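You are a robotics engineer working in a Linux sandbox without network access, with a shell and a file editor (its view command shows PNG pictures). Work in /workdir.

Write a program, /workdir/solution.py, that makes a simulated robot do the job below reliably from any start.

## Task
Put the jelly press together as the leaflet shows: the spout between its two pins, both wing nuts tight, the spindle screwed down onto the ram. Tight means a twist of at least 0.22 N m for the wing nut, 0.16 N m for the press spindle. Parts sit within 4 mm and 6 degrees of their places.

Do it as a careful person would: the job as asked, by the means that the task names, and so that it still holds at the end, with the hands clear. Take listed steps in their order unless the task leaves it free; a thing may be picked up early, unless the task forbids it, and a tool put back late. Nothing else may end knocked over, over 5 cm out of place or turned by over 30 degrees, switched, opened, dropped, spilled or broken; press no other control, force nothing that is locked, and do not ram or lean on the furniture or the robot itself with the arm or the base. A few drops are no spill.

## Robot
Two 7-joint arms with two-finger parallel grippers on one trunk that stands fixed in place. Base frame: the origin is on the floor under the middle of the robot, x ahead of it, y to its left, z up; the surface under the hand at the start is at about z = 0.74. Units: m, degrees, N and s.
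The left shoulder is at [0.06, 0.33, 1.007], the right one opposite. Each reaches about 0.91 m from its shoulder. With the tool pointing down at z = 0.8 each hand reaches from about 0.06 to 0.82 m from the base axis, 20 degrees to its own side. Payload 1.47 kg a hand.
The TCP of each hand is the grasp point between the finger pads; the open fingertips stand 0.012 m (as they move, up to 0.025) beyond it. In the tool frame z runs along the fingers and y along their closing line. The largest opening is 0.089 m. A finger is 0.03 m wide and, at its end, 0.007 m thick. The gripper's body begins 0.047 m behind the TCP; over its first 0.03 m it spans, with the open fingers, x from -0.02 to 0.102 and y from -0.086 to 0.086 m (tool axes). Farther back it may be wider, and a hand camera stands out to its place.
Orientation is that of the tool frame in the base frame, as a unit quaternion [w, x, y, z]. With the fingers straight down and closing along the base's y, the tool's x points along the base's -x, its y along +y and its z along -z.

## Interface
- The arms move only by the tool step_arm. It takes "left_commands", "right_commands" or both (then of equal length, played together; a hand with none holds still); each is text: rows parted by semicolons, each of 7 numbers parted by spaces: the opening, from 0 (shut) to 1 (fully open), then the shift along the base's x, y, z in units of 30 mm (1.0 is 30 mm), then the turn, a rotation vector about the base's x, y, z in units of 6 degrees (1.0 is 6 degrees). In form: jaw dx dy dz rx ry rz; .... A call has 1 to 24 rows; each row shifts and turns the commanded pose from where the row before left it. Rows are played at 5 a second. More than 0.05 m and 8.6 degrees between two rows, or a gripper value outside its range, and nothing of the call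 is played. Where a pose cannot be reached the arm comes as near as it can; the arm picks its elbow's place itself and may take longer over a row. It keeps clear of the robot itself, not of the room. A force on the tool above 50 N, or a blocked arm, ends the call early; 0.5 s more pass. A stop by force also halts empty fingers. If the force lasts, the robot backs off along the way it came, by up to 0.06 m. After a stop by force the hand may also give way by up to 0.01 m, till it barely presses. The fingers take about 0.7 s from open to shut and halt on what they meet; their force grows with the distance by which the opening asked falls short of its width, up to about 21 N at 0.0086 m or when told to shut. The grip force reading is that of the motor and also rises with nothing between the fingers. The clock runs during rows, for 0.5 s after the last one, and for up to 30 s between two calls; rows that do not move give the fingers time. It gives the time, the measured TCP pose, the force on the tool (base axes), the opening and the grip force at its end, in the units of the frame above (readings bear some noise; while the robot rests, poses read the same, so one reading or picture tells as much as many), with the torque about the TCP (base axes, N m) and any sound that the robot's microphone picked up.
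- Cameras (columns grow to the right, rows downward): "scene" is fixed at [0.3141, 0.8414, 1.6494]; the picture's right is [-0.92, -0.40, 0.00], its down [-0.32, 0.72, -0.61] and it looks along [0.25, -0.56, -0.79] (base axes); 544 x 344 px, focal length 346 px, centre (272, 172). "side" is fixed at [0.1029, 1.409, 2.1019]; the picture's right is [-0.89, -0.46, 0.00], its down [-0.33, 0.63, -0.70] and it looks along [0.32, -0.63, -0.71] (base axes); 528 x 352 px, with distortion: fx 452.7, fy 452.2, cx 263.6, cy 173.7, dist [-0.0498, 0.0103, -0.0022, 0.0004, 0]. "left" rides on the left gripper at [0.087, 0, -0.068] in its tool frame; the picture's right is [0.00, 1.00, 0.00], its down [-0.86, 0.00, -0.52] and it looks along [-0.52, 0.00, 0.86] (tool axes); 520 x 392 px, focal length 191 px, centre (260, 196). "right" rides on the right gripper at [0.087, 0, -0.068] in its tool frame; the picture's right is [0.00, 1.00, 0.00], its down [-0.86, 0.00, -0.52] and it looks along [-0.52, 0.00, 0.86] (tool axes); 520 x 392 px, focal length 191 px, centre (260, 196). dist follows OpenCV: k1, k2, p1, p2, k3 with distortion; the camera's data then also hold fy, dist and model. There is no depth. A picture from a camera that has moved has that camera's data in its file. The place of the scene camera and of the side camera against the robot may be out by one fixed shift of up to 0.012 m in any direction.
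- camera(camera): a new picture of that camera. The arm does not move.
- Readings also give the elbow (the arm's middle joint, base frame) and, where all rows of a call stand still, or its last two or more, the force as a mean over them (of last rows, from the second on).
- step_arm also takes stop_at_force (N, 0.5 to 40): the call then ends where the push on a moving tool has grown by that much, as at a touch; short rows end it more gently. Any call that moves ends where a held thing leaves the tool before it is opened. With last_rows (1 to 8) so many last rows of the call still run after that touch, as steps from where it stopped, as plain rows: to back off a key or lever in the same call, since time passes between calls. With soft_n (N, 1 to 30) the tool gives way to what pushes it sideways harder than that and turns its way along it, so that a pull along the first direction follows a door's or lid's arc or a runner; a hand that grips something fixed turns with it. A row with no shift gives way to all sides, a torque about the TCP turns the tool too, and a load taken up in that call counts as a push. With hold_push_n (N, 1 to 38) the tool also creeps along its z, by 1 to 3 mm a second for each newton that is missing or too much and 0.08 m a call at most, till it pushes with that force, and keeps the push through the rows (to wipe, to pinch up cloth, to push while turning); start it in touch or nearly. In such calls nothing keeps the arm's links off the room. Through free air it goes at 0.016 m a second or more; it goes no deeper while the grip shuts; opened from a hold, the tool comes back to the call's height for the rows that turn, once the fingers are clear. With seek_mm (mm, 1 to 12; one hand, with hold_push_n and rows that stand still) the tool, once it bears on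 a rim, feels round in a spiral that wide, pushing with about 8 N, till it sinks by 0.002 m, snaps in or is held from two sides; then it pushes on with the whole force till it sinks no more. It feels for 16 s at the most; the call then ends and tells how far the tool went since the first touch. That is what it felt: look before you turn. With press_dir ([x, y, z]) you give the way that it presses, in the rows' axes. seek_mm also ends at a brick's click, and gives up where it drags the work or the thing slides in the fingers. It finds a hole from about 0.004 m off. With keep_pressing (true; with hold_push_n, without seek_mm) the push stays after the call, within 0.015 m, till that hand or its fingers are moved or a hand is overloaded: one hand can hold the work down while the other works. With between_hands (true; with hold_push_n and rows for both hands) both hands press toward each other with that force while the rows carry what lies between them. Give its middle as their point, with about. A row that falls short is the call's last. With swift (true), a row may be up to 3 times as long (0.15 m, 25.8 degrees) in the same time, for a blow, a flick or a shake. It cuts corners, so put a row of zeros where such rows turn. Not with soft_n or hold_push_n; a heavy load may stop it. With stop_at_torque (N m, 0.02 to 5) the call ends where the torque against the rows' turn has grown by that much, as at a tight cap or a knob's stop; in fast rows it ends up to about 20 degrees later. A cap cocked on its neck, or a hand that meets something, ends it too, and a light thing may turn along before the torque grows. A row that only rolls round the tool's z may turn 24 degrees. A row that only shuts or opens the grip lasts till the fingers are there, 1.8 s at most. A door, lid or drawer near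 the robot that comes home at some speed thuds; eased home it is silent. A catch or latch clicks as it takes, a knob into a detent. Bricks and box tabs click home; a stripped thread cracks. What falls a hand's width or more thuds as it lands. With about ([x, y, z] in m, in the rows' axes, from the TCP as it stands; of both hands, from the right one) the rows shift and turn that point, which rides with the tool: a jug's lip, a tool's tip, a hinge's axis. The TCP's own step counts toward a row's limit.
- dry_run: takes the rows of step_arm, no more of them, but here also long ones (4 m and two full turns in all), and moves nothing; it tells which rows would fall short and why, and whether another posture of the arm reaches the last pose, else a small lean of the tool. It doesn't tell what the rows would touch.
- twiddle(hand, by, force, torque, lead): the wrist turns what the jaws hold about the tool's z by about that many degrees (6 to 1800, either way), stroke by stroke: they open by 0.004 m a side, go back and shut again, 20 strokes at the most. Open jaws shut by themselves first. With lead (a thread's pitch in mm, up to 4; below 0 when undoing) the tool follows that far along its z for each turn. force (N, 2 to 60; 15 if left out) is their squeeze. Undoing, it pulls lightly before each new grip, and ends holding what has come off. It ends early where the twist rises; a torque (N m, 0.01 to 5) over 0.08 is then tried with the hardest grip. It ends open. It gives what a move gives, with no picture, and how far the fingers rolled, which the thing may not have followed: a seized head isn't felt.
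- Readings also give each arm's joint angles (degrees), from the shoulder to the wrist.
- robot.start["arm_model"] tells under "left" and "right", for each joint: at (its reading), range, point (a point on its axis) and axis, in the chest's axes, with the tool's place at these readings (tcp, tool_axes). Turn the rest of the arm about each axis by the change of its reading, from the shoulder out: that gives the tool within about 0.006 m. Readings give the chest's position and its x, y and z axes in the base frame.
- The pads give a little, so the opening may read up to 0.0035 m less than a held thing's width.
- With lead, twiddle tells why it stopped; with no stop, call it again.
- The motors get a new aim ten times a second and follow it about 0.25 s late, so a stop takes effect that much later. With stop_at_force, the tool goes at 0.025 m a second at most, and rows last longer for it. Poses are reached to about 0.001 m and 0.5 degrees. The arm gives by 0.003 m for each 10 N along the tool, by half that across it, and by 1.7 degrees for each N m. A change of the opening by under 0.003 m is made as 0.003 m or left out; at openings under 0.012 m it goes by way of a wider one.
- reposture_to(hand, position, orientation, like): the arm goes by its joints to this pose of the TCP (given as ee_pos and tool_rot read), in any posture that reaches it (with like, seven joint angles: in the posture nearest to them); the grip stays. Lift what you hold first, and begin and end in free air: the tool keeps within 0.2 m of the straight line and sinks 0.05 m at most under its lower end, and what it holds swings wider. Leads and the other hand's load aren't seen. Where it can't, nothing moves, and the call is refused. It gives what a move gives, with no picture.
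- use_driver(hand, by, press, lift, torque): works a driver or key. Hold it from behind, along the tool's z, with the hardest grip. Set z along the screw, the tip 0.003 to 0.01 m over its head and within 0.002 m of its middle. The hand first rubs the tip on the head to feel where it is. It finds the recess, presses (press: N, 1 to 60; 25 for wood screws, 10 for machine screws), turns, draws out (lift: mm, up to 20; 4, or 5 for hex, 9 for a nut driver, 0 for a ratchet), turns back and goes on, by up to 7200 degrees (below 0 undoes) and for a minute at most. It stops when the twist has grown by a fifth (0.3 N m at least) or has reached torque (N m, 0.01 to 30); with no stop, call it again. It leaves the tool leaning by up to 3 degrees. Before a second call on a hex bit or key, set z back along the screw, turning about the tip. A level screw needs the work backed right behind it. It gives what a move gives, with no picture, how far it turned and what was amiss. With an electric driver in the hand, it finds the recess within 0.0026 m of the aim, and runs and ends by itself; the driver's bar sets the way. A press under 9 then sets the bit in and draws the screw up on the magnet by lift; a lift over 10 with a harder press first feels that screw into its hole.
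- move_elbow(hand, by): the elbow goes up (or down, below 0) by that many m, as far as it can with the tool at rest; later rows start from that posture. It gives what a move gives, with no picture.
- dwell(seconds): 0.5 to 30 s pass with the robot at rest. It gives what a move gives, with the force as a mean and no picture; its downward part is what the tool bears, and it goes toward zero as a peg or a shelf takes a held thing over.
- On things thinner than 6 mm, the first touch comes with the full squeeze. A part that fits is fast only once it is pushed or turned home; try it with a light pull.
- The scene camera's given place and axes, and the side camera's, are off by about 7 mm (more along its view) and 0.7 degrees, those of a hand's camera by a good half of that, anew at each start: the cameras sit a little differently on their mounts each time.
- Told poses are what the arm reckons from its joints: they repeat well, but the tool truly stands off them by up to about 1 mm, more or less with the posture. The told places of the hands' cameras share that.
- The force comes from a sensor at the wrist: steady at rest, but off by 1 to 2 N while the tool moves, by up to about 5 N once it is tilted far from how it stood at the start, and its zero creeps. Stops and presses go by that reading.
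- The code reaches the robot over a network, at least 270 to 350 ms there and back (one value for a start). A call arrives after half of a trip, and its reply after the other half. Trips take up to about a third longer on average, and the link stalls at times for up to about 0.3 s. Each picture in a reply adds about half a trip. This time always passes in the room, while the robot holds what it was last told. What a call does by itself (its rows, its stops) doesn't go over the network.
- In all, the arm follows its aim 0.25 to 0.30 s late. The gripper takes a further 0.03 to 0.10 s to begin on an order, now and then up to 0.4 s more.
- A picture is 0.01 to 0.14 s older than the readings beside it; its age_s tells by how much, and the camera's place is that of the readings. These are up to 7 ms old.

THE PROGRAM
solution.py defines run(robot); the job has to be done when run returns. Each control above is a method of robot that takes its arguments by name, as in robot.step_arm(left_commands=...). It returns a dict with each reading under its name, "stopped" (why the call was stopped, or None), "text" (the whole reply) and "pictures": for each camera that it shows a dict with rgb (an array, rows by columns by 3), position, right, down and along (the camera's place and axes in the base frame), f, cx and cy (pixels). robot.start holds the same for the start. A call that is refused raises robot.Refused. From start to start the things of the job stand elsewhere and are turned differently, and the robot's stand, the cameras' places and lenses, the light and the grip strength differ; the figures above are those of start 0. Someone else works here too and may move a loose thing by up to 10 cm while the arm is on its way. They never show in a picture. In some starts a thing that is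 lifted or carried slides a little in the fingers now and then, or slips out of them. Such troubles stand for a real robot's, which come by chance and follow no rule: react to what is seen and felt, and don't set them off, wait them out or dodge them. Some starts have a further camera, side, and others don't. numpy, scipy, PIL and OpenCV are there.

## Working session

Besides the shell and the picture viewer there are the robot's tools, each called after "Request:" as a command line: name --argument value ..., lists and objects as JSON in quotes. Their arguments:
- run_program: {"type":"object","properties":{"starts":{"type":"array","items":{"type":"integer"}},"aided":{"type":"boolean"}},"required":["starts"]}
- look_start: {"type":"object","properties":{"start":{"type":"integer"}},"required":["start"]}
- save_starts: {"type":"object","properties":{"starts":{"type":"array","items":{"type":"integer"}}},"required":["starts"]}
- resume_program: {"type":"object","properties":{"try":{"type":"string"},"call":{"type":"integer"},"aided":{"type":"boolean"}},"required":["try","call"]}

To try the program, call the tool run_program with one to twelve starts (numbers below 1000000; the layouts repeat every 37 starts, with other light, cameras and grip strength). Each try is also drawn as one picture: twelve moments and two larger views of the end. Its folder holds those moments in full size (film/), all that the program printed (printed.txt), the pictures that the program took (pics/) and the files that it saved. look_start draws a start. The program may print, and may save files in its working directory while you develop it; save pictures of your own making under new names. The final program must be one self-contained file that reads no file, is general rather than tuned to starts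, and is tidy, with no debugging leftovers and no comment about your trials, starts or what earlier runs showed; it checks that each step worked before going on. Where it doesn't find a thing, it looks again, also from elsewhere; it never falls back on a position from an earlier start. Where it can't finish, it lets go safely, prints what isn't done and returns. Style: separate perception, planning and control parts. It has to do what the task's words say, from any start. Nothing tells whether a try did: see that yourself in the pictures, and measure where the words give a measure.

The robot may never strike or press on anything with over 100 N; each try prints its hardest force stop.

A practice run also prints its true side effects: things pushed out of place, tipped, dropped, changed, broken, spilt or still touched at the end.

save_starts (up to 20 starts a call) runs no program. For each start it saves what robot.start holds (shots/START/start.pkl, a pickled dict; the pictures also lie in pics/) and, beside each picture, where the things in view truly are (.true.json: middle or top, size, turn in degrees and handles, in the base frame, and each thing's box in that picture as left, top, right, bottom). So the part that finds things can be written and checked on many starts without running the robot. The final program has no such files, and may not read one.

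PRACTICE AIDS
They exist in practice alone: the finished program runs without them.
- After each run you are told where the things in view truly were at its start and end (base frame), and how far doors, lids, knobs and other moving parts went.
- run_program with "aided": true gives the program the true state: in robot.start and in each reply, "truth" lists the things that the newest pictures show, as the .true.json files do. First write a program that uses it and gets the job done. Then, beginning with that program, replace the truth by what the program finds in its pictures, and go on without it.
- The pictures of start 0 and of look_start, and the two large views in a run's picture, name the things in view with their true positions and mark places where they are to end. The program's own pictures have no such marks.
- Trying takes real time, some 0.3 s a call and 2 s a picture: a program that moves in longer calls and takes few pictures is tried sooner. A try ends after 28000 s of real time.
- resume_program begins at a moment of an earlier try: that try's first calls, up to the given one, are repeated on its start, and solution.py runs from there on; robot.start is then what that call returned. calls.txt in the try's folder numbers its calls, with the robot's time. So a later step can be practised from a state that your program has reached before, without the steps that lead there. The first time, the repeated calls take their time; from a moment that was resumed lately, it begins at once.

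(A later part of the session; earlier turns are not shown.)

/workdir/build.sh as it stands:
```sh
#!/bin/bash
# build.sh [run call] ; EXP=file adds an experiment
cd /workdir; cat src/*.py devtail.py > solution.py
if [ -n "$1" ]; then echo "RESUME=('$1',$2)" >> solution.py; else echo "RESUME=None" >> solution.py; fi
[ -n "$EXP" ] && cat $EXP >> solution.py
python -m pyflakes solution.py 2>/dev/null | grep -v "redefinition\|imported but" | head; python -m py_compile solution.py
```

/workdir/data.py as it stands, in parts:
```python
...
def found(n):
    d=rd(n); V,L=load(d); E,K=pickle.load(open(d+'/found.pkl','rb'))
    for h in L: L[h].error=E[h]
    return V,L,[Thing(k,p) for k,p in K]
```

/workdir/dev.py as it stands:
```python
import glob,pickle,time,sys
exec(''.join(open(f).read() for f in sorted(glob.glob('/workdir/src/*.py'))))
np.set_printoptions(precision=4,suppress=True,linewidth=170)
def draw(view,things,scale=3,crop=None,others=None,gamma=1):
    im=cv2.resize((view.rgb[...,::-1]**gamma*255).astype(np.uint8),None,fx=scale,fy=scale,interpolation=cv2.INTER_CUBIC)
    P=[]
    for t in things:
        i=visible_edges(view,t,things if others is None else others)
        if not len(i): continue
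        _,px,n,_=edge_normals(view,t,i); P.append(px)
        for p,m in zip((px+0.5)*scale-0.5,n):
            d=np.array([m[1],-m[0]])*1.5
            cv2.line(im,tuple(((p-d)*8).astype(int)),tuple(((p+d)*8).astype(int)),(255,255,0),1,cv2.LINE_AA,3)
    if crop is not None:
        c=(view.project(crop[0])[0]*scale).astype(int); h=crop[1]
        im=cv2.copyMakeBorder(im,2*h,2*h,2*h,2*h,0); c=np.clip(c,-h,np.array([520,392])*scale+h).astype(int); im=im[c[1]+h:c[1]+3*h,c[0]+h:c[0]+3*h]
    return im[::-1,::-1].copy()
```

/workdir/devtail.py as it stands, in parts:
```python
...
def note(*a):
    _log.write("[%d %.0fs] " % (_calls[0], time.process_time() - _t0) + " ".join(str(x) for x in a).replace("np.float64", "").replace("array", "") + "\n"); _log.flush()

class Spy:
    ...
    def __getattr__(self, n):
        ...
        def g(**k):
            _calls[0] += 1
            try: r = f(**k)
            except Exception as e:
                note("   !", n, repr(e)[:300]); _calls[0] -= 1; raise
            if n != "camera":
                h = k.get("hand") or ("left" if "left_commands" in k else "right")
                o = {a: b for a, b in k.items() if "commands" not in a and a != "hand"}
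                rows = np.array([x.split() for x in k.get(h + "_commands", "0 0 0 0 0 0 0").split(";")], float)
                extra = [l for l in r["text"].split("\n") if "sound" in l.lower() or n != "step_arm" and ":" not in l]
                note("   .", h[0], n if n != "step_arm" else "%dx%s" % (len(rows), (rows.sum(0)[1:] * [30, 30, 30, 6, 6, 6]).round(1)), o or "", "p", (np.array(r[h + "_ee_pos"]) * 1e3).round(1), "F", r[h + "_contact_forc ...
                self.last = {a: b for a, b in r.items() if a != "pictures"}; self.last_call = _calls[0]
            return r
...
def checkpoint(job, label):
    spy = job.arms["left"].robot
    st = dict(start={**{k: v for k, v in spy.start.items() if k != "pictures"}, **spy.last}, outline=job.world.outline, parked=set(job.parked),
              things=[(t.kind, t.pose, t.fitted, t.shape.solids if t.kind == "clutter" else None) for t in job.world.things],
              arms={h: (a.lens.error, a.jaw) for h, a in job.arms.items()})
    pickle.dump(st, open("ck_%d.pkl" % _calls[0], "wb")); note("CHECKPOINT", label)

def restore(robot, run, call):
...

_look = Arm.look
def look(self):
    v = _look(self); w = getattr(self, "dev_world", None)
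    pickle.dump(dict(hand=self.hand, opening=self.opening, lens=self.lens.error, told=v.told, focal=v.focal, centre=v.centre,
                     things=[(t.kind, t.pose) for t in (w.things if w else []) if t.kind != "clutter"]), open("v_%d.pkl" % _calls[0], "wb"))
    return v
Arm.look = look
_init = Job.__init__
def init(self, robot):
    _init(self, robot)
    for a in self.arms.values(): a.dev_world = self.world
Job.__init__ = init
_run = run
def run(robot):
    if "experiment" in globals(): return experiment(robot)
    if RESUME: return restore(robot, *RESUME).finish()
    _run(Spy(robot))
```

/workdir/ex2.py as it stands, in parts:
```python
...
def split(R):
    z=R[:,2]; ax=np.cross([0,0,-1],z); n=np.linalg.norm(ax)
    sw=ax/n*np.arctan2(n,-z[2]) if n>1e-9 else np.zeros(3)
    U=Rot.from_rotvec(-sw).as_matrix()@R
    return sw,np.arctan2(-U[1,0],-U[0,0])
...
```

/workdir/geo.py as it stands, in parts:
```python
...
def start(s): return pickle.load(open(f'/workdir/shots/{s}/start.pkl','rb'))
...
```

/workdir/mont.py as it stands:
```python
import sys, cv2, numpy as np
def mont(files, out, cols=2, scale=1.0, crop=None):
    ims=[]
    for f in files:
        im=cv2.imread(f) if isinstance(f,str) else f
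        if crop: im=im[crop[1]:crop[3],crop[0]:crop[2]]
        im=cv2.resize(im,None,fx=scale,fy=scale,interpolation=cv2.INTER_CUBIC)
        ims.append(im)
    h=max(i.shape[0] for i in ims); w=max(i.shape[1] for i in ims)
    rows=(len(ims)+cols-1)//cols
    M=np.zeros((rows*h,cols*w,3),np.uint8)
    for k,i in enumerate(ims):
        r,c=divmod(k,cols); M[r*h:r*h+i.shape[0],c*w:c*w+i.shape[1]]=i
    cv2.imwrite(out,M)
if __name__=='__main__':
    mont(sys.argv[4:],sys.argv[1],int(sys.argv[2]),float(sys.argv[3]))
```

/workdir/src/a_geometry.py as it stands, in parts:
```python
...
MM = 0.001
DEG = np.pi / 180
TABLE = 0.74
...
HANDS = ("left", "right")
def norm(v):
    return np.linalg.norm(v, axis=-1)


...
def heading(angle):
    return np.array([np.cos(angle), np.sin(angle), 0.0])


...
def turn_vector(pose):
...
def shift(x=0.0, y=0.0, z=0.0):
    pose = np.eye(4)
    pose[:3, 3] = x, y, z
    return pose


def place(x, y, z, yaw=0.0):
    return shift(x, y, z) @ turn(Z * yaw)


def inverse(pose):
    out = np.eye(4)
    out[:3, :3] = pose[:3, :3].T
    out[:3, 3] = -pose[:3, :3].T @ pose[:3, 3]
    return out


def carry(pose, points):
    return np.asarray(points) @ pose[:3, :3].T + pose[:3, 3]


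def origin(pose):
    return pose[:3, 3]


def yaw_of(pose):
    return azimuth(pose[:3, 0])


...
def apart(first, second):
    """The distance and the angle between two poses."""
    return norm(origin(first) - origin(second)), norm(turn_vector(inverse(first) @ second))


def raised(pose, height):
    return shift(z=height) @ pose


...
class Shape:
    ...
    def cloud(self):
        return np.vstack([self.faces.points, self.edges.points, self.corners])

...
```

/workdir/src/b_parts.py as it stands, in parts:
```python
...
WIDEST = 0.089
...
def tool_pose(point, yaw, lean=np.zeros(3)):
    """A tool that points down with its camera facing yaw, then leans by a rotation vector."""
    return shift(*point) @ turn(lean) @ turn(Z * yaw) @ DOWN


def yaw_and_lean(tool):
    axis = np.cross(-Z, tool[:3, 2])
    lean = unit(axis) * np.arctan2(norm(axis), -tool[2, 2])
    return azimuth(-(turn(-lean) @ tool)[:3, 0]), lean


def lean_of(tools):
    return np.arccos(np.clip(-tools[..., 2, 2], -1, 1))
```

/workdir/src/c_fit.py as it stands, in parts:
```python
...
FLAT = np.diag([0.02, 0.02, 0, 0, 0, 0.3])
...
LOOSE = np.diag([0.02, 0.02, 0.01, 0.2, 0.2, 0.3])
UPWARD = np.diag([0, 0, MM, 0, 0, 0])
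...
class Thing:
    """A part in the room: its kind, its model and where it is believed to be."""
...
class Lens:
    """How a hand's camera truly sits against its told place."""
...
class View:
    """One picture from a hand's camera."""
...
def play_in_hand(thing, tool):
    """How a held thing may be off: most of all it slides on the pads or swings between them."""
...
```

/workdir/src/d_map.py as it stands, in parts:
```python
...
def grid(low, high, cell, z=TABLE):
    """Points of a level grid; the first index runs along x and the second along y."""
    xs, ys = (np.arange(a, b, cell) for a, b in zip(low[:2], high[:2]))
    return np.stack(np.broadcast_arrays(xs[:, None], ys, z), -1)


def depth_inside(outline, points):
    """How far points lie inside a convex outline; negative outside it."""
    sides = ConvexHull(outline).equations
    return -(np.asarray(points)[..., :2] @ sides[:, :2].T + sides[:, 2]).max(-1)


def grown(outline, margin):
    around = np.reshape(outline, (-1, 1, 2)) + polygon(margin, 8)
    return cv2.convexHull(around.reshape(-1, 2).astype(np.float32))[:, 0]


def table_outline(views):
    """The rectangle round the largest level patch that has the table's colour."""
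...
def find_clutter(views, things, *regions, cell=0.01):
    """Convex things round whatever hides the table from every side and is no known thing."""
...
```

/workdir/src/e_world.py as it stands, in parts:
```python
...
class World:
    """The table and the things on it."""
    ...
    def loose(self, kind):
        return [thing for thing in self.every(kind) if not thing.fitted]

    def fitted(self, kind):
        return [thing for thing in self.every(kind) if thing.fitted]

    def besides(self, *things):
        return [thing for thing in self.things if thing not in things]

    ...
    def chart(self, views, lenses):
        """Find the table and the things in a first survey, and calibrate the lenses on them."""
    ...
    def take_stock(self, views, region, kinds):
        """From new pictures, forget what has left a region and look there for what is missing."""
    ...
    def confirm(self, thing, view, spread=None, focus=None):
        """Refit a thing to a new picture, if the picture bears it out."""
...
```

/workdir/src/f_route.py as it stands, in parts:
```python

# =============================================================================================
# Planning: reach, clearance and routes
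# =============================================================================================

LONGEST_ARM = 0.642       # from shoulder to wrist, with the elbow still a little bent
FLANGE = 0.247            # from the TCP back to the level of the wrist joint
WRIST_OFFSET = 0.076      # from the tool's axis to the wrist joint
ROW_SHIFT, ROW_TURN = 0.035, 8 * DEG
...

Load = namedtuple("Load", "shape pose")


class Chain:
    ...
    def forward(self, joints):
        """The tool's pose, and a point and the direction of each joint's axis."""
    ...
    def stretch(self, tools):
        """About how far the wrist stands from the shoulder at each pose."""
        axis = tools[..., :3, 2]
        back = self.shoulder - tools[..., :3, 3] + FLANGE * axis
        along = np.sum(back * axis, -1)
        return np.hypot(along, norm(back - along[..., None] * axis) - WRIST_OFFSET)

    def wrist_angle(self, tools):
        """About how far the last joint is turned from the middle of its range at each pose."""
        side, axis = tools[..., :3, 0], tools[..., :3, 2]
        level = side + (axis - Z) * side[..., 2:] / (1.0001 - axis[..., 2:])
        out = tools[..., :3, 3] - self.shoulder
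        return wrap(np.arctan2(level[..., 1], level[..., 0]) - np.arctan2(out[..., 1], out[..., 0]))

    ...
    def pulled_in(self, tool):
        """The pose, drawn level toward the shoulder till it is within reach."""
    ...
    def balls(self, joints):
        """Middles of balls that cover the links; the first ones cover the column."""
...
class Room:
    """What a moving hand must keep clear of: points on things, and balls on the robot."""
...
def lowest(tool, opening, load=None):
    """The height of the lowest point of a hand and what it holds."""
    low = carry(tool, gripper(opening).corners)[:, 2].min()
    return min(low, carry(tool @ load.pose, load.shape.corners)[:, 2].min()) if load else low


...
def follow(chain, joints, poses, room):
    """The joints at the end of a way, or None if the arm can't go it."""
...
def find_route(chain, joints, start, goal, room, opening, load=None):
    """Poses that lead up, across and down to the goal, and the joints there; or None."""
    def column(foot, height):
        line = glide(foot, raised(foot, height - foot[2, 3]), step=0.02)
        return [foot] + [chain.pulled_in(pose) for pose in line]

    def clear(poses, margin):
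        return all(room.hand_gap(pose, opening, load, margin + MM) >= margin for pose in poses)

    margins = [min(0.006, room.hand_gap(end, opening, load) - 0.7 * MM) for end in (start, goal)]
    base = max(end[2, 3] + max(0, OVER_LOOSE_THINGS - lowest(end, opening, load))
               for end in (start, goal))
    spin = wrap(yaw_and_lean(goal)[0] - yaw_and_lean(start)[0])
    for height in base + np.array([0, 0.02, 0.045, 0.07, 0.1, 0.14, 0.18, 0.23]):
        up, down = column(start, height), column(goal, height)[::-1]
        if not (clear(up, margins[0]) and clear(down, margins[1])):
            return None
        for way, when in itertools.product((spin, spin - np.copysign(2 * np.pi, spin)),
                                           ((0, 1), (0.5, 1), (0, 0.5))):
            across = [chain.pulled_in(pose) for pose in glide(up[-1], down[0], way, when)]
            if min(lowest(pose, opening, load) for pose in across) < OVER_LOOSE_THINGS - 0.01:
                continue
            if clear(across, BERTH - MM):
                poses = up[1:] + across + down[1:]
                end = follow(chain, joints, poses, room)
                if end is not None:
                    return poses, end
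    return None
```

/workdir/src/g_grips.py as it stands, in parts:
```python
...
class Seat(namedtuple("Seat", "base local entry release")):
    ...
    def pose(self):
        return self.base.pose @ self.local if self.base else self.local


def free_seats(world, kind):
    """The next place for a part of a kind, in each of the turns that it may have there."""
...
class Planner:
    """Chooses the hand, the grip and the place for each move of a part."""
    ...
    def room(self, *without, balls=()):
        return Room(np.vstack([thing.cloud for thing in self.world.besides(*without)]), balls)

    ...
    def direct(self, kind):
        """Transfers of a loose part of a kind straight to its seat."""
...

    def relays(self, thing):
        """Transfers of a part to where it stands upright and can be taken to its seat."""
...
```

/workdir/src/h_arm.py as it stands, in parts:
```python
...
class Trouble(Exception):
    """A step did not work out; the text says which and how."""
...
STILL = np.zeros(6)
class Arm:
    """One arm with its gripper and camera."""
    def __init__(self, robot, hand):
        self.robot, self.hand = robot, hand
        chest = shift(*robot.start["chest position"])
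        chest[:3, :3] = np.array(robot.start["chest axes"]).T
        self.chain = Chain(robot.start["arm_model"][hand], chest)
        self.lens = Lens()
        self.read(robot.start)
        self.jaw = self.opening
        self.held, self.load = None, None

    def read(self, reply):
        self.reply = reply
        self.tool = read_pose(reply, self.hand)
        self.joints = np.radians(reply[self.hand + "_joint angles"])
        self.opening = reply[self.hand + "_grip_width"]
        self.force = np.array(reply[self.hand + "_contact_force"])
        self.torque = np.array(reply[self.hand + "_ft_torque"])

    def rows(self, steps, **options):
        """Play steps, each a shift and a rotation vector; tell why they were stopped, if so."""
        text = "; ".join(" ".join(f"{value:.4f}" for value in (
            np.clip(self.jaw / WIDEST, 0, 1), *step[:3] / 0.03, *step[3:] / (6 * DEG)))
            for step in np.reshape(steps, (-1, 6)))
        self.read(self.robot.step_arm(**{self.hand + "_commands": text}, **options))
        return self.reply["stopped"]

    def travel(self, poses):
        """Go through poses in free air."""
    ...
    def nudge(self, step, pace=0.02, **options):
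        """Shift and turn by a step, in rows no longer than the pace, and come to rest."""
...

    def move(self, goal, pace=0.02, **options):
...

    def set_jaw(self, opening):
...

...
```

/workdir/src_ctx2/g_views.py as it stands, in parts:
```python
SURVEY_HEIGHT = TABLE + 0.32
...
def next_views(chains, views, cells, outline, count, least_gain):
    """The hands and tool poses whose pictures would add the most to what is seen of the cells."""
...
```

```bash
cd /workdir && export OMP_NUM_THREADS=1 OPENBLAS_NUM_THREADS=1 && python - <<'E'
p='src/f_route.py'; s=open(p).read()
s=s.replace('''    """Poses that lead up, across and down to the goal, and the joints there; or None."""''','''    """A route that leads up, across and down to the goal; or None."""''')
s=s.replace('''                poses = up[1:] + across + down[1:]
                end = follow(chain, joints, poses, room)
                if end is not None:
                    return poses, end
''','''                end = follow(chain, joints, up[1:] + across + down[1:], room)
                if end is not None:
                    return Route(up[1:] + across, down[1:], end)
''')
s=s.replace('''Load = namedtuple("Load", "shape pose")
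''','''Load = namedtuple("Load", "shape pose")               # a held part; its pose is in the tool's frame
Route = namedtuple("Route", "across down joints")
''')
open(p,'w').write(s)
p='src/h_arm.py'; s=open(p).read()
s=s.replace('''        self.lens = Lens()
        self.read(robot.start)
        self.jaw = self.opening
        self.held, self.load = None, None
''','''        self.lens, self.held, self.load = Lens(), None, None
        self.read(robot.start)
        self.jaw = self.opening
''')
s=s.replace('''        self.torque = np.array(reply[self.hand + "_ft_torque"])
''','''        self.torque = np.array(reply[self.hand + "_ft_torque"])
        if self.held:
            self.held.pose = self.tool @ self.load.pose

    def hold(self, thing):
        """Take it that a thing, or nothing, now rides with the tool."""
        self.held = thing
        self.load = thing and Load(thing.shape, inverse(self.tool) @ thing.pose)
''')
open(p,'w').write(s)
p='src/g_views.py'; s=open(p).read()
s='''

# =============================================================================================
# Planning: where to look from
# =============================================================================================

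'''+s.lstrip('\n')
s+='''

def views_round(chains, point, height, count):
    """Hands and tool poses that show a point from several sides, with the camera over it."""
    chosen = []
    for yaw in np.arange(count) * 2 * np.pi / count:
        options = []
        for (hand, chain), turned in itertools.product(chains.items(), np.radians([0, 25, -25])):
            tool = chain.pulled_in(tool_pose(point * (1, 1, 0) + height * Z
                                             - 0.02 * heading(yaw + turned), yaw + turned))
            aside = norm((origin(tool) - point)[:2])
            if abs(chain.wrist_angle(tool)) < 150 * DEG:
                options.append((aside + 0.05 * abs(turned) + 0.1 * chain.stretch(tool), hand, tool))
        chosen += [option[1:] for option in sorted(options, key=lambda option: option[0])[:1]]
    return chosen
'''
open(p,'w').write(s)
E
cat > src/i_hands.py <<'E'


# =============================================================================================
# Control: looking, taking and putting
# =============================================================================================


class Lost(Trouble):
    """A thing is not where it was believed to be."""

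    def __init__(self, thing):
        super().__init__(f"the {thing.kind} is not where it was")
        self.thing = thing


# Offsets to try when a part doesn't go in, in units of its clearance.
FEELERS = [(0, 0)] + [radius * heading(angle * DEG)[:2] for radius, angles in (
    (1, (90, 270, 0, 180)), (1.5, (45, 135, 225, 315)), (2, (0, 180, 90, 270)),
    (2.5, (30, 150, 210, 330)), (3, (0, 180, 90, 270, 60, 120, 240, 300))) for angle in angles]


class Hands:
    """Both arms, at work among the things of a world."""

    def __init__(self, robot):
        self.world = World()
        self.arms = {hand: Arm(robot, hand) for hand in HANDS}
        self.chains = {hand: arm.chain for hand, arm in self.arms.items()}
        self.planner = Planner(self.world, self.chains)
        self.parked = set()

    def room(self, arm, *without):
        return self.planner.room(arm.held, *without, balls=arm.chain.balls(arm.joints)[:7])

    def route(self, arm, goal):
        return find_route(arm.chain, arm.joints, arm.tool, goal, self.room(arm),
                          max(arm.opening, arm.jaw), arm.load)

    def go(self, arm, goal, stay_above=False):
        route = self.route(arm, goal)
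        if route is None:
            raise Trouble(f"the {arm.hand} hand finds no clear way")
        arm.travel(route.across + route.down * (not stay_above))

    def park(self, arm):
        if arm.hand not in self.parked:
            side = np.sign(arm.chain.shoulder[1])
            self.go(arm, tool_pose((0.3, side * 0.55, SURVEY_HEIGHT + 0.02), side * 130 * DEG))
            self.parked.add(arm.hand)

    def use(self, hand):
        """One arm, with the other out of its way."""
        for other in self.arms.values():
            if other.hand != hand:
                self.park(other)
        self.parked.discard(hand)
        return self.arms[hand]

    def tour(self, stops):
        """Pictures from some hands and poses, in a handy order."""
        def detour(stop):
            hand, tool = stop
            return 9 * (hand in self.parked) + np.dot(apart(self.arms[hand].tool, tool), (1, 0.2))

        views, stops = [], list(stops)
        while stops:
            hand, tool = stops.pop(np.argmin([detour(stop) for stop in stops]))
            arm = self.use(hand)
            arm.jaw = WIDEST
            route = self.route(arm, tool)
            if route:
                arm.travel(route.across + route.down)
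                views.append(arm.look())
        return views

    def survey(self, views):
        """Pictures that, with the given ones, show all of the table that is within reach."""
        for count in (6, 9):
            outline = self.world.outline = table_outline(views)
            if outline is None:
                raise Trouble("the table is not in sight")
            cells = grid(outline.min(0), outline.max(0), 0.04)
            near = np.min([norm(cells - chain.shoulder) for chain in self.chains.values()], 0) < 0.97
            cells = cells[near & (depth_inside(outline, cells) > 0)]
            views = views + self.tour(next_views(self.chains, views, cells, outline, count, 0.012))
        self.world.outline = table_outline(views)
        return views

    def look(self, arm):
        """A picture, to which the pose of a held part is fitted."""
        view = arm.look()
        if arm.held:
            if not self.world.confirm(arm.held, view, play_in_hand(arm.held, arm.tool)):
                note("HELD NOT CONFIRMED")
            arm.hold(arm.held)
        return view

    def choose(self, transfers):
        """The first of some transfers for which the arm finds its way; or None."""
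        for take, seat in itertools.islice(transfers, 12):
            arm, tool = self.arms[take.hand], take.thing.pose @ take.grip.pose
            load = Load(take.thing.shape, inverse(take.grip.pose))
            room = self.room(arm, take.thing)
            there = find_route(arm.chain, arm.joints, arm.tool, tool, room, take.opening)
            goal = raised(seat.pose, seat.entry + 4 * MM) @ take.grip.pose
            if there and find_route(arm.chain, there.joints, tool, goal, room, take.grip.width, load):
                return take, seat
            note("no route for", take.hand, take.thing.kind, "there" if not there else "on", origin(tool), yaw_and_lean(tool)[0] / DEG, lean_of(tool) / DEG)
        return None

    def take(self, take):
        """Pick a thing up and lift it clear of what it rested on."""
        arm, thing, grip = self.use(take.hand), take.thing, take.grip
        note("TAKE", take.hand, thing.kind, thing.middle, "lean", lean_of(thing.pose @ grip.pose) / DEG, "width", grip.width, "opening", take.opening)
        arm.jaw = take.opening
        above = thing.cloud[:, 2].max() + 0.012 - lowest(thing.pose @ grip.pose, take.opening)
        for stay_above in (True, False):
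            goal = arm.chain.pulled_in(raised(thing.pose @ grip.pose, above))
            self.go(arm, goal, stay_above)
            if not self.world.confirm(thing, self.look(arm)):
                raise Lost(thing)
        goal = thing.pose @ grip.pose
        arm.move(arm.chain.pulled_in(raised(goal, above - 0.004)))
        if arm.move(goal, 0.005, stop_at_force=6) and apart(arm.tool, goal)[0] > 2.5 * MM:
            arm.nudge(Z * above)
            raise Lost(thing)
        arm.set_jaw(0)
        if not -5 * MM < arm.opening - grip.width < 2.5 * MM:
            arm.set_jaw(take.opening)
            arm.nudge(Z * above)
            raise Lost(thing)
        centring = carry(inverse(arm.tool), origin(goal))[1] * arm.tool[:3, 1]
        thing.pose = shift(*-centring) @ thing.pose
        arm.hold(thing)
        arm.move(arm.chain.pulled_in(raised(arm.tool, 0.03)), 0.005)
        self.look(arm)
        return arm

    def aim(self, arm, seat, height):
        """The tool's pose at which its load stands at a height over a seat."""
        return raised(seat.pose, height) @ inverse(arm.load.pose)

    def sight(self, arm, seat):
        """Fit the load and the seat's base to one picture."""
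        view = self.look(arm)
        if seat.base and not self.world.confirm(seat.base, view, FLAT + UPWARD):
            raise Lost(seat.base)
        note("   off", carry(inverse(seat.pose), origin(arm.held.pose)) / MM, turn_vector(inverse(seat.pose) @ arm.held.pose) / DEG)

    def put(self, arm, seat):
        """Bring the load onto a seat and let it go."""
        hover = seat.entry + 4 * MM
        self.go(arm, self.aim(arm, seat, hover + 4 * MM), stay_above=True)
        self.sight(arm, seat)
        self.go(arm, self.aim(arm, seat, hover + 4 * MM))
        self.sight(arm, seat)
        arm.move(self.aim(arm, seat, hover))
        self.sight(arm, seat)
        arm.move(self.aim(arm, seat, hover))
        if seat.entry:
            self.enter(arm, seat)
        left = arm.held.pose[2, 3] - seat.pose[2, 3] - seat.release
        arm.nudge(-Z * (left + MM * (not seat.release)), 0.002, stop_at_force=5)
        self.sight(arm, seat)
        self.let_go(arm)

    def enter(self, arm, seat):
        """Feel for the way in, with light touches round the place that was seen."""
        free, last = arm.force, np.zeros(2)
        arm.nudge(-Z * 6.5 * MM, 0.0015)
        for offset in FEELERS[1:]:
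            if (arm.force - free)[2] < 2.5:
                return
            aside = arm.tool[:3, :2] @ (offset - last) * 0.6 * MM
            up, aside, last = np.r_[Z * 3.5 * MM, 0, 0, 0], np.r_[aside, 0, 0, 0], np.array(offset)
            arm.rows([up, STILL, aside, STILL, -up / 2, -up / 2, STILL, STILL, STILL])
        raise Trouble(f"the {arm.held.kind} does not go in")

    def let_go(self, arm):
        thing = arm.held
        arm.hold(None)
        arm.set_jaw(max(arm.opening + 9 * MM, 0.013))
        above = thing.cloud[:, 2].max() + 0.01 - lowest(arm.tool, arm.opening)
        arm.move(arm.chain.pulled_in(raised(arm.tool, max(above, 0.01))), 0.008)
E
cat > src/j_job.py <<'E'


# =============================================================================================
# The job
# =============================================================================================

ORDER = ("pan", "ring", "stave", "hoop", "ram", "yoke", "washer", "nut", "spindle")


class Job(Hands):
    def begin(self, start):
        views = [View(start["pictures"][hand], arm.lens, arm.opening)
                 for hand, arm in self.arms.items()]
        for arm in self.arms.values():
            arm.move(raised(arm.tool, max(SURVEY_HEIGHT - arm.tool[2, 3], 0)))
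        self.world.chart(self.survey(views), [arm.lens for arm in self.arms.values()])

    def fit_one(self, kind):
        for _ in range(4):
            checkpoint(self, kind)
            plan = self.choose(self.planner.direct(kind))
            if plan:
                take, seat = plan
                arm = self.take(take)
                checkpoint(self, kind + " held") if False else None
                self.put(arm, seat)
                thing = take.thing
                thing.pose = raised(thing.pose, seat.pose[2, 3] - thing.pose[2, 3])
                ok = self.world.confirm(thing, arm.look(), LOOSE * 0.2)
                note("SEATED", kind, ok, carry(inverse(seat.pose), origin(thing.pose)) / MM, turn_vector(inverse(seat.pose) @ thing.pose) / DEG)
                thing.pose = place(*origin(thing.pose)[:2], seat.pose[2, 3], yaw_of(thing.pose))
                thing.fitted = True
                return
            for thing in self.world.loose(kind):
                plan = self.choose(self.planner.relays(thing))
                if plan:
                    take, seat = plan
                    note("RELAY to", origin(seat.pose), yaw_of(seat.pose) / DEG)
                    self.put(self.take(take), seat)
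                    thing.pose = place(*origin(thing.pose)[:2], seat.pose[2, 3], yaw_of(thing.pose))
                    break
            else:
                raise Trouble(f"no way to move the {kind}")

    def finish(self):
        try:
            for kind in ORDER[:7]:
                while len(self.world.fitted(kind)) < KINDS[kind].count:
                    self.fit_one(kind)
            checkpoint(self, "end")
        except Trouble as trouble:
            print("Not done:", trouble)
            note("TROUBLE", trouble)


def run(robot):
    job = Job(robot)
    job.begin(robot.start)
    job.finish()
E
python - <<'E'
p='/workdir/src/g_grips.py'; s=open(p).read()
s=s.replace("return Room(np.vstack([thing.cloud for thing in self.world.besides(*without)]), balls)","clouds = [thing.cloud for thing in self.world.besides(*without)]\n        return Room(np.vstack([np.zeros((0, 3))] + clouds), balls)")
open(p,'w').write(s)
E
cat > t15.py <<'E'
from data import *
def note(*a): print(*a)
import dev; dev.note=note
S=pickle.load(open('shots/0/start.pkl','rb'))
class R: start=S
for n in map(int,sys.argv[1:]):
    V,L,K=found(n); H=Job(R()); W=H.world; W.things=K; W.outline=table_outline(V)
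    W.things+=find_clutter(V,K,W.outline)
    for a in H.arms.values():
        side=np.sign(a.chain.shoulder[1]); r=H.route(a,tool_pose((0.3, side * 0.55, SURVEY_HEIGHT + 0.02), side * 130 * DEG)); a.joints=r.joints; a.tool=a.chain.forward(r.joints)[0]
    out=[]
    for kind in ORDER:
        for k in range(KINDS[kind].count):
            for tries in range(3):
                t0=time.time(); plan=H.choose(H.planner.direct(kind)) if W.loose(kind) else None
                if plan:
                    take,seat=plan; take.thing.pose=seat.pose; take.thing.fitted=True; out.append('%s:%s%.0f/%.0f(%.0fs)'%(kind[:3],take.hand[0],take.grip.width*1e3,take.opening*1e3,time.time()-t0)); break
                for th in W.loose(kind):
                    plan=H.choose(H.planner.relays(th))
                    if plan:
                        take,seat=plan; out.append('[%s %s lean%.0f,%.0f ->%.2f,%.2f %.0fs]'%(kind[:3],take.hand[0],lean_of(th.pose@take.grip.pose)/DEG,lean_of(seat.pose@take.grip.pose)/DEG,*origin(seat.pose)[:2],time.time()-t0)); th.pose=seat.pose; break
                else:
                    out.append('FAIL '+kind)
                    if W.loose(kind): th=W.loose(kind)[0]; th.pose=free_seats(W,kind)[0].pose; th.fitted=True
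                    break
    print(n,' '.join(out),flush=True)
E
echo "def note(*a): pass" >> dev.py; (python t15.py 117 > a.log 2>&1 & python t15.py 142 > b.log 2>&1; wait; tail -n 20 a.log b.log | cut -c1-1200)
```

```text
==> a.log <==
117 pan:l4/18(0s) rin:l24/46(1s) sta:l27/49(0s) sta:l27/49(0s) sta:l6/28(0s) sta:l6/28(0s) sta:l6/28(0s) sta:l6/28(0s) [sta l lean55,34 ->0.51,0.44 1s] sta:l6/28(0s) [sta r lean0,0 ->0.44,-0.24 1s] sta:l12/34(0s) [sta r lean0,0 ->0.44,-0.24 1s] sta:l12/34(0s) hoo:l4/26(0s) [ram l lean20,20 ->0.66,0.61 0s] ram:l32/54(0s) yok:l35/57(0s) was:l21/43(1s) was:l21/43(0s) nut:l3/25(0s) [nut r lean0,0 ->0.66,0.01 0s] nut:l3/25(0s) FAIL spindle

==> b.log <==
142 pan:l4/18(0s) rin:l24/46(0s) sta:l27/49(0s) sta:l27/49(0s) sta:l6/28(1s) sta:l6/28(0s) sta:l6/28(0s) sta:l6/28(0s) sta:l12/26(0s) sta:l12/34(0s) [sta l lean20,20 ->0.59,0.51 1s] sta:l6/28(0s) hoo:l4/26(0s) [ram l lean45,45 ->0.66,0.61 0s] ram:l32/54(0s) yok:l35/57(0s) was:l21/43(1s) [was r lean0,0 ->0.48,0.21 2s] was:l21/43(0s) nut:l3/25(0s) FAIL nut FAIL spindle
```

```bash
cd /workdir && ./build.sh
```

```text
(no output)
```

Request:
run_program --starts '[117,142]'

```text
start 117: the program ran to its end; ended at 133 s after 40 calls; force stops 0; side effects: none; picture: runs/011_start117/film.png
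truly, at the start (base frame, m): jelly press stand middle [0.615, 0.25, 0.835], turned -90.0 degrees; juice pan middle [0.46, 0.546, 0.75], turned -141.0 degrees; socket ring middle [0.712, 0.478, 0.749], turned -86.0 degrees; oak stave middle [0.604, -0.001, 0.787], turned -142.0 degrees; oak stave middle [0.38, -0.053, 0.787], turned 96.0 degrees; oak stave middle [0.756, 0.268, 0.787], turned 94.0 degrees; oak stave middle [0.581, 0.053, 0.787], turned 4.0 degrees; oak stave middle [0.444, -0.07, 0.787], turned -175.0 degrees; oak stave middle [0.474, 0.244, 0.787], turned 94.0 degrees; oak stave middle [0.382, 0.062, 0.755], turned 104.0 degrees; oak stave middle [0.575, -0.23, 0.787], turned 0.0 degrees; oak stave middle [0.527, -0.29, 0.787], turned 122.0 degrees; basket hoop middle [0.723, 0.006, 0.748], turned -20.0 degrees; wooden ram middle [0.682, 0.696, 0.788], turned 57.0 degrees; press yoke middle [0.423, 0.247, 0.751], turned -93.0 degrees; thick washer middle [0.551, -0.14, 0.758], turned -90.0 degrees
truly, at the end (base frame, m): jelly press stand middle [0.615, 0.25, 0.835], turned -90.0 degrees; juice pan middle [0.524, 0.553, 0.75], turned -141.0 degrees; socket ring middle [0.712, 0.478, 0.749], turned -86.0 degrees; oak stave middle [0.604, -0.001, 0.787], turned -142.0 degrees; oak stave middle [0.38, -0.053, 0.787], turned 96.0 degrees; oak stave middle [0.756, 0.268, 0.787], turned 94.0 degrees; oak stave middle [0.581, 0.053, 0.787], turned 4.0 degrees; oak stave middle [0.444, -0.07, 0.787], turned -175.0 degrees; oak stave middle [0.474, 0.244, 0.787], turned 94.0 degrees; oak stave middle [0.382, 0.062, 0.755], turned 104.0 degrees; oak stave middle [0.575, -0.23, 0.787], turned 0.0 degrees; oak stave middle [0.527, -0.29, 0.787], turned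 122.0 degrees; basket hoop middle [0.723, 0.006, 0.748], turned -20.0 degrees; wooden ram middle [0.682, 0.696, 0.788], turned 57.0 degrees; press yoke middle [0.423, 0.247, 0.751], turned -93.0 degrees; thick washer middle [0.551, -0.14, 0.758], turned -90.0 degrees
Not done: the pan is not where it was

start 142: the program ran to its end; ended at 135 s after 40 calls; force stops 0; side effects: none; picture: runs/011_start142/film.png
truly, at the start (base frame, m): jelly press stand middle [0.665, 0.3, 0.835], turned -90.0 degrees; juice pan middle [0.543, 0.596, 0.75], turned -84.0 degrees; socket ring middle [0.785, 0.583, 0.749], turned -85.0 degrees; oak stave middle [0.487, 0.088, 0.795], turned -86.0 degrees; oak stave middle [0.51, 0.16, 0.787], turned 79.0 degrees; oak stave middle [0.598, 0.143, 0.787], turned 2.0 degrees; oak stave middle [0.445, 0.156, 0.787], turned 78.0 degrees; oak stave middle [0.498, -0.214, 0.787], turned -79.0 degrees; oak stave middle [0.436, -0.213, 0.787], turned -78.0 degrees; oak stave middle [0.65, -0.041, 0.787], turned 172.0 degrees; oak stave middle [0.538, -0.199, 0.787], turned -83.0 degrees; oak stave middle [0.721, -0.022, 0.787], turned 0.0 degrees; basket hoop middle [0.723, 0.073, 0.748], turned -92.0 degrees; wooden ram middle [0.81, 0.781, 0.788], turned 0.0 degrees; press yoke middle [0.474, 0.328, 0.751], turned -91.0 degrees; thick washer middle [0.601, -0.1, 0.758], turned -90.0 degrees
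truly, at the end (base frame, m): jelly press stand middle [0.665, 0.3, 0.835], turned -90.0 degrees; juice pan middle [0.601, 0.633, 0.75], turned -85.0 degrees; socket ring middle [0.785, 0.583, 0.749], turned -85.0 degrees; oak stave middle [0.487, 0.088, 0.795], turned -86.0 degrees; oak stave middle [0.51, 0.16, 0.787], turned 79.0 degrees; oak stave middle [0.598, 0.143, 0.787], turned 2.0 degrees; oak stave middle [0.445, 0.156, 0.787], turned 78.0 degrees; oak stave middle [0.498, -0.214, 0.787], turned -79.0 degrees; oak stave middle [0.436, -0.213, 0.787], turned -78.0 degrees; oak stave middle [0.65, -0.041, 0.787], turned 172.0 degrees; oak stave middle [0.538, -0.199, 0.787], turned -83.0 degrees; oak stave middle [0.721, -0.022, 0.787], turned 0.0 degrees; basket hoop middle [0.723, 0.073, 0.748], turned -92.0 degrees; wooden ram middle [0.81, 0.781, 0.788], turned 0.0 degrees; press yoke middle [0.474, 0.328, 0.751], turned -91.0 degrees; thick washer middle [0.601, -0.1, 0.758], turned -90.0 degrees
Not done: the pan is not where it was
```

```bash
cd /workdir && grep -A12 CHECKPOINT runs/011_start117/log.txt | cut -c1-220; grep -A12 CHECKPOINT runs/011_start142/log.txt | cut -c1-220; grep found runs/011_start117/log.txt | cut -c1-150
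```

```text
[36 47s] CHECKPOINT pan
[36 47s] TAKE left pan [0.454 0.531 0.75 ] lean 18.434948822922017 width 0.0040999999999999995 opening 0.018099999999999998
[37 47s]    . l 19x[-189.3  441.1    0.     1.4  -27.   122.4]  p [ 408.3  461.4 1059.8] F [-0.2, -0.4, 0.2] T [0.05, -0.02, 0.01] w17.6  
[38 47s] confirm pan 0.52 [-0.585 -0.064  0.   ] [ 0.     0.    -0.739]
[39 47s]    . l 16x[  -1.6    1.3 -259.4    0.2   -0.3   -0.8]  p [407.  461.8 800.8] F [0.0, -0.1, 0.4] T [0.01, 0.01, 0.01] w17.6  
[40 47s] confirm pan 0.06 [0.553 0.041 0.   ] [ 0.     0.    -0.362]
[40 47s] TROUBLE the pan is not where it was
[35 53s] CHECKPOINT pan
[35 53s] TAKE left pan [0.547 0.587 0.75 ] lean 18.434948822921996 width 0.0040999999999999995 opening 0.018099999999999998
[36 53s]    . l 22x[-81.5 356.5   0.  -15.3 -11.2 156.6]  p [ 515.4  376.8 1059.3] F [-0.6, -0.5, -0.1] T [0.08, -0.09, 0.02] w17.6  
[37 53s]    . l 14x[-50.2 219.4   0.4 -25.   -7.3  94.1]  p [ 464.8  596.8 1060.2] F [-0.1, -0.3, 0.5] T [0.05, 0.0, 0.01] w17.6  
[38 53s] confirm pan 0.48 [-0.881  0.988  0.   ] [ 0.     0.    -0.213]
[39 53s]    . l 16x[  -0.4    0.7 -259.8   -0.2   -0.1   -0.1]  p [464.  597.  800.8] F [-0.2, -0.3, 0.4] T [0.04, -0.01, 0.01] w17.6  
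[40 53s] confirm pan 0.04 [0.134 0.78  0.   ] [ 0.     0.    -2.469]
[40 53s] TROUBLE the pan is not where it was
[36 11s] found stand [((0.5), ([0.616, 0.249, 0.845]), 0)]
[36 13s] found yoke [((0.52), ([0.422, 0.245, 0.751]), 0)]
[36 15s] found ring [((0.56), ([0.71 , 0.478, 0.749]), 0)]
[36 17s] found rack [((0.37), ([0.479, 0.016, 0.751]), 0)]
[36 19s] found board [((0.32), ([ 0.546, -0.142,  0.758]), 0), ((0.11), ([ 0.434, -0.109,  0.758]), 0)]
[36 21s] found hoop [((0.36), ([0.72 , 0.001, 0.748]), 0)]
[36 25s] found pan [((0.46), ([0.455, 0.532, 0.75 ]), 0)]
[36 41s] found stave [((0.63), ([0.474, 0.243, 0.788]), 0), ((0.63), ([0.756, 0.268, 0.788]), 0), ((0.58), ([0.581, 0.052, 0.788]), 0), ((0.55), ([ 0.
[36 42s] found ram [((0.67), ([0.682, 0.696, 0.788]), 0)]
[36 44s] found spindle [((0.46), ([ 0.751, -0.152,  0.764]), 90), ((0.02), ([ 0.638, -0.139,  0.788]), 0)]
[36 47s] found washer [((0.77), ([ 0.55 , -0.14 ,  0.759]), 0), ((0.77), ([ 0.593, -0.14 ,  0.759]), 0)]
```

```bash
cd /workdir && export OMP_NUM_THREADS=1 OPENBLAS_NUM_THREADS=1 && cat > show.py <<'E'
"""show.py run call[,call..] [scale] [crop half px] [kind]: the program's pictures with the beliefs at the next look overlaid"""
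from dev import *
from mont import mont
import os
def getview(run,c):
    d='/workdir/runs/'+run; m=pickle.load(open(f'{d}/v_{c}.pkl','rb'))
    f=sorted(glob.glob(f"{d}/pics/{c:03d}_{m['hand']}.png"))
    if not f:
        base=min(int(x.split('_')[-1][:-4]) for x in glob.glob(d+'/v_*.pkl')); print('no pic',c,sorted(os.listdir(d+'/pics'))[:6]); return None,None
    L=Lens(); L.error=m['lens']; t=m['told']
    v=View(dict(rgb=cv2.imread(f[0])[...,::-1],f=m['focal'],cx=m['centre'][0]+.5,cy=m['centre'][1]+.5,right=t[:3,0],down=t[:3,1],along=t[:3,2],position=t[:3,3]),L,m['opening'])
    return v,[Thing(k,p) for k,p in m.get('after',m['things'])]
if __name__=='__main__':
    run=sys.argv[1]; sc=float(sys.argv[3]) if len(sys.argv)>3 else 1.5; h=int(sys.argv[4]) if len(sys.argv)>4 else 0; ims=[]
    for c in sys.argv[2].split(','):
        v,K=getview(run,int(c.rstrip('r')))
        if v is None: continue
        tip=carry(v.tool,(0,0,float(sys.argv[5]) if len(sys.argv)>5 else 0.04))
        ims.append(draw(v,[] if c.endswith('r') else K,sc,(tip,h) if h else None))
    mont(ims,'v/a.png',max(1,min(len(ims),int(1900/ims[0].shape[1]))),1)
E
python show.py 011_start117 38,40 1.3
python - <<'E'
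p='/workdir/devtail.py'; s=open(p).read()
old=s[s.index('_look = Arm.look'):s.index('_init = Job.__init__')]
new='''_look = Arm.look
_pending = []
def flush():
    for n, d, w in _pending:
        d["after"] = [(t.kind, t.pose) for t in w.things if t.kind != "clutter"]; pickle.dump(d, open("v_%d.pkl" % n, "wb"))
    _pending.clear()
def look(self):
    v = _look(self); w = self.dev_world
    _pending.append((_calls[0], dict(hand=self.hand, opening=self.opening, lens=self.lens.error, told=v.told, focal=v.focal, centre=v.centre,
                     things=[(t.kind, t.pose) for t in w.things if t.kind != "clutter"]), w))
    return v
Arm.look = look
'''
s=s.replace(old,new).replace("            _calls[0] += 1\n","            flush(); _calls[0] += 1\n")
s=s.replace('''    if "experiment" in globals(): return experiment(robot)
    if RESUME: return restore(robot, *RESUME).finish()
    _run(Spy(robot))''','''    try:
        if "experiment" in globals(): return experiment(robot)
        if RESUME: return restore(robot, *RESUME).finish()
        _run(Spy(robot))
    finally: flush()''')
s=s.replace('" ".join(str(x) for x in a)','" ".join("%.3f" % x if isinstance(x, float) else str(x) for x in a)')
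open(p,'w').write(s)
p='/workdir/src/j_job.py'; s=open(p).read()
old=s[s.index('    def fit_one'):s.index('    def finish')]
new='''    def look_round(self, point, kinds, height=TABLE + 0.24, count=3, radius=0.15):
        region = grown(point[:2], radius)
        self.world.take_stock(self.tour(views_round(self.chains, point, height, count)), region, kinds)

    def fit_one(self, kind):
        for _ in range(8):
            checkpoint(self, kind)
            try:
                if self.try_fit(kind):
                    return
            except Lost as lost:
                note("LOST", lost)
                self.world.things.remove(lost.thing)
                self.look_round(lost.thing.middle, (kind,))
        raise Trouble(f"the {kind} is not fitted")

    def try_fit(self, kind):
        plan = self.choose(self.planner.direct(kind))
        if plan:
            take, seat = plan
            arm = self.take(take)
            self.put(arm, seat)
            thing = take.thing
            thing.pose = raised(thing.pose, seat.pose[2, 3] - thing.pose[2, 3])
            ok = self.world.confirm(thing, arm.look(), LOOSE * 0.2)
            note("SEATED", kind, ok, carry(inverse(seat.pose), origin(thing.pose)) / MM, turn_vector(inverse(seat.pose) @ thing.pose) / DEG)
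            thing.pose = place(*origin(thing.pose)[:2], seat.pose[2, 3], yaw_of(thing.pose))
            thing.fitted = True
            return True
        for thing in self.world.loose(kind):
            plan = self.choose(self.planner.relays(thing))
            if plan:
                take, seat = plan
                note("RELAY to", origin(seat.pose), yaw_of(seat.pose) / DEG)
                self.put(self.take(take), seat)
                thing.pose = place(*origin(thing.pose)[:2], seat.pose[2, 3], yaw_of(thing.pose))
                return False
        raise Trouble(f"no way to move the {kind}")

'''
s=s.replace(old,new); open(p,'w').write(s)
E
./build.sh 011_start117 36
```

```text
no pic 40 ['000_left.json', '000_left.png', '000_right.json', '000_right.png', '000_scene.json', '000_scene.png']
```

View /workdir/v/a.png

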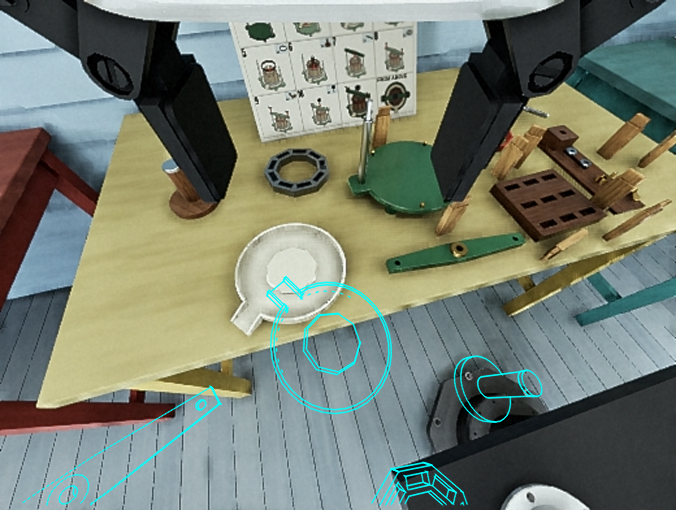

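Request:
resume_program --try "011_start117" --call 36

```text
start 117: the program ran to its end; ended at 375 s after 121 calls; force stops 0; side effects: none; picture: runs/012_start117/film.png
truly, at the start (base frame, m): jelly press stand middle [0.615, 0.25, 0.835], turned -90.0 degrees; juice pan middle [0.46, 0.546, 0.75], turned -141.0 degrees; socket ring middle [0.712, 0.478, 0.749], turned -86.0 degrees; oak stave middle [0.604, -0.001, 0.787], turned -142.0 degrees; oak stave middle [0.38, -0.053, 0.787], turned 96.0 degrees; oak stave middle [0.756, 0.268, 0.787], turned 94.0 degrees; oak stave middle [0.581, 0.053, 0.787], turned 4.0 degrees; oak stave middle [0.444, -0.07, 0.787], turned -175.0 degrees; oak stave middle [0.474, 0.244, 0.787], turned 94.0 degrees; oak stave middle [0.382, 0.062, 0.755], turned 104.0 degrees; oak stave middle [0.575, -0.23, 0.787], turned 0.0 degrees; oak stave middle [0.527, -0.29, 0.787], turned 122.0 degrees; basket hoop middle [0.723, 0.006, 0.748], turned -20.0 degrees; wooden ram middle [0.682, 0.696, 0.788], turned 57.0 degrees; press yoke middle [0.423, 0.247, 0.751], turned -93.0 degrees; thick washer middle [0.551, -0.14, 0.758], turned -90.0 degrees
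truly, at the end (base frame, m): jelly press stand middle [0.615, 0.25, 0.835], turned -90.0 degrees; juice pan middle [0.531, 0.549, 0.75], turned -135.0 degrees; socket ring middle [0.712, 0.478, 0.749], turned -86.0 degrees; oak stave middle [0.604, -0.001, 0.787], turned -142.0 degrees; oak stave middle [0.38, -0.053, 0.787], turned 96.0 degrees; oak stave middle [0.756, 0.268, 0.787], turned 94.0 degrees; oak stave middle [0.581, 0.053, 0.787], turned 4.0 degrees; oak stave middle [0.444, -0.07, 0.787], turned -175.0 degrees; oak stave middle [0.474, 0.244, 0.787], turned 94.0 degrees; oak stave middle [0.382, 0.062, 0.755], turned 104.0 degrees; oak stave middle [0.575, -0.23, 0.787], turned 0.0 degrees; oak stave middle [0.527, -0.29, 0.787], turned 122.0 degrees; basket hoop middle [0.723, 0.006, 0.748], turned -20.0 degrees; wooden ram middle [0.682, 0.696, 0.788], turned 57.0 degrees; press yoke middle [0.423, 0.247, 0.751], turned -93.0 degrees; thick washer middle [0.551, -0.14, 0.758], turned -90.0 degrees
Not done: the pan is not fitted
```

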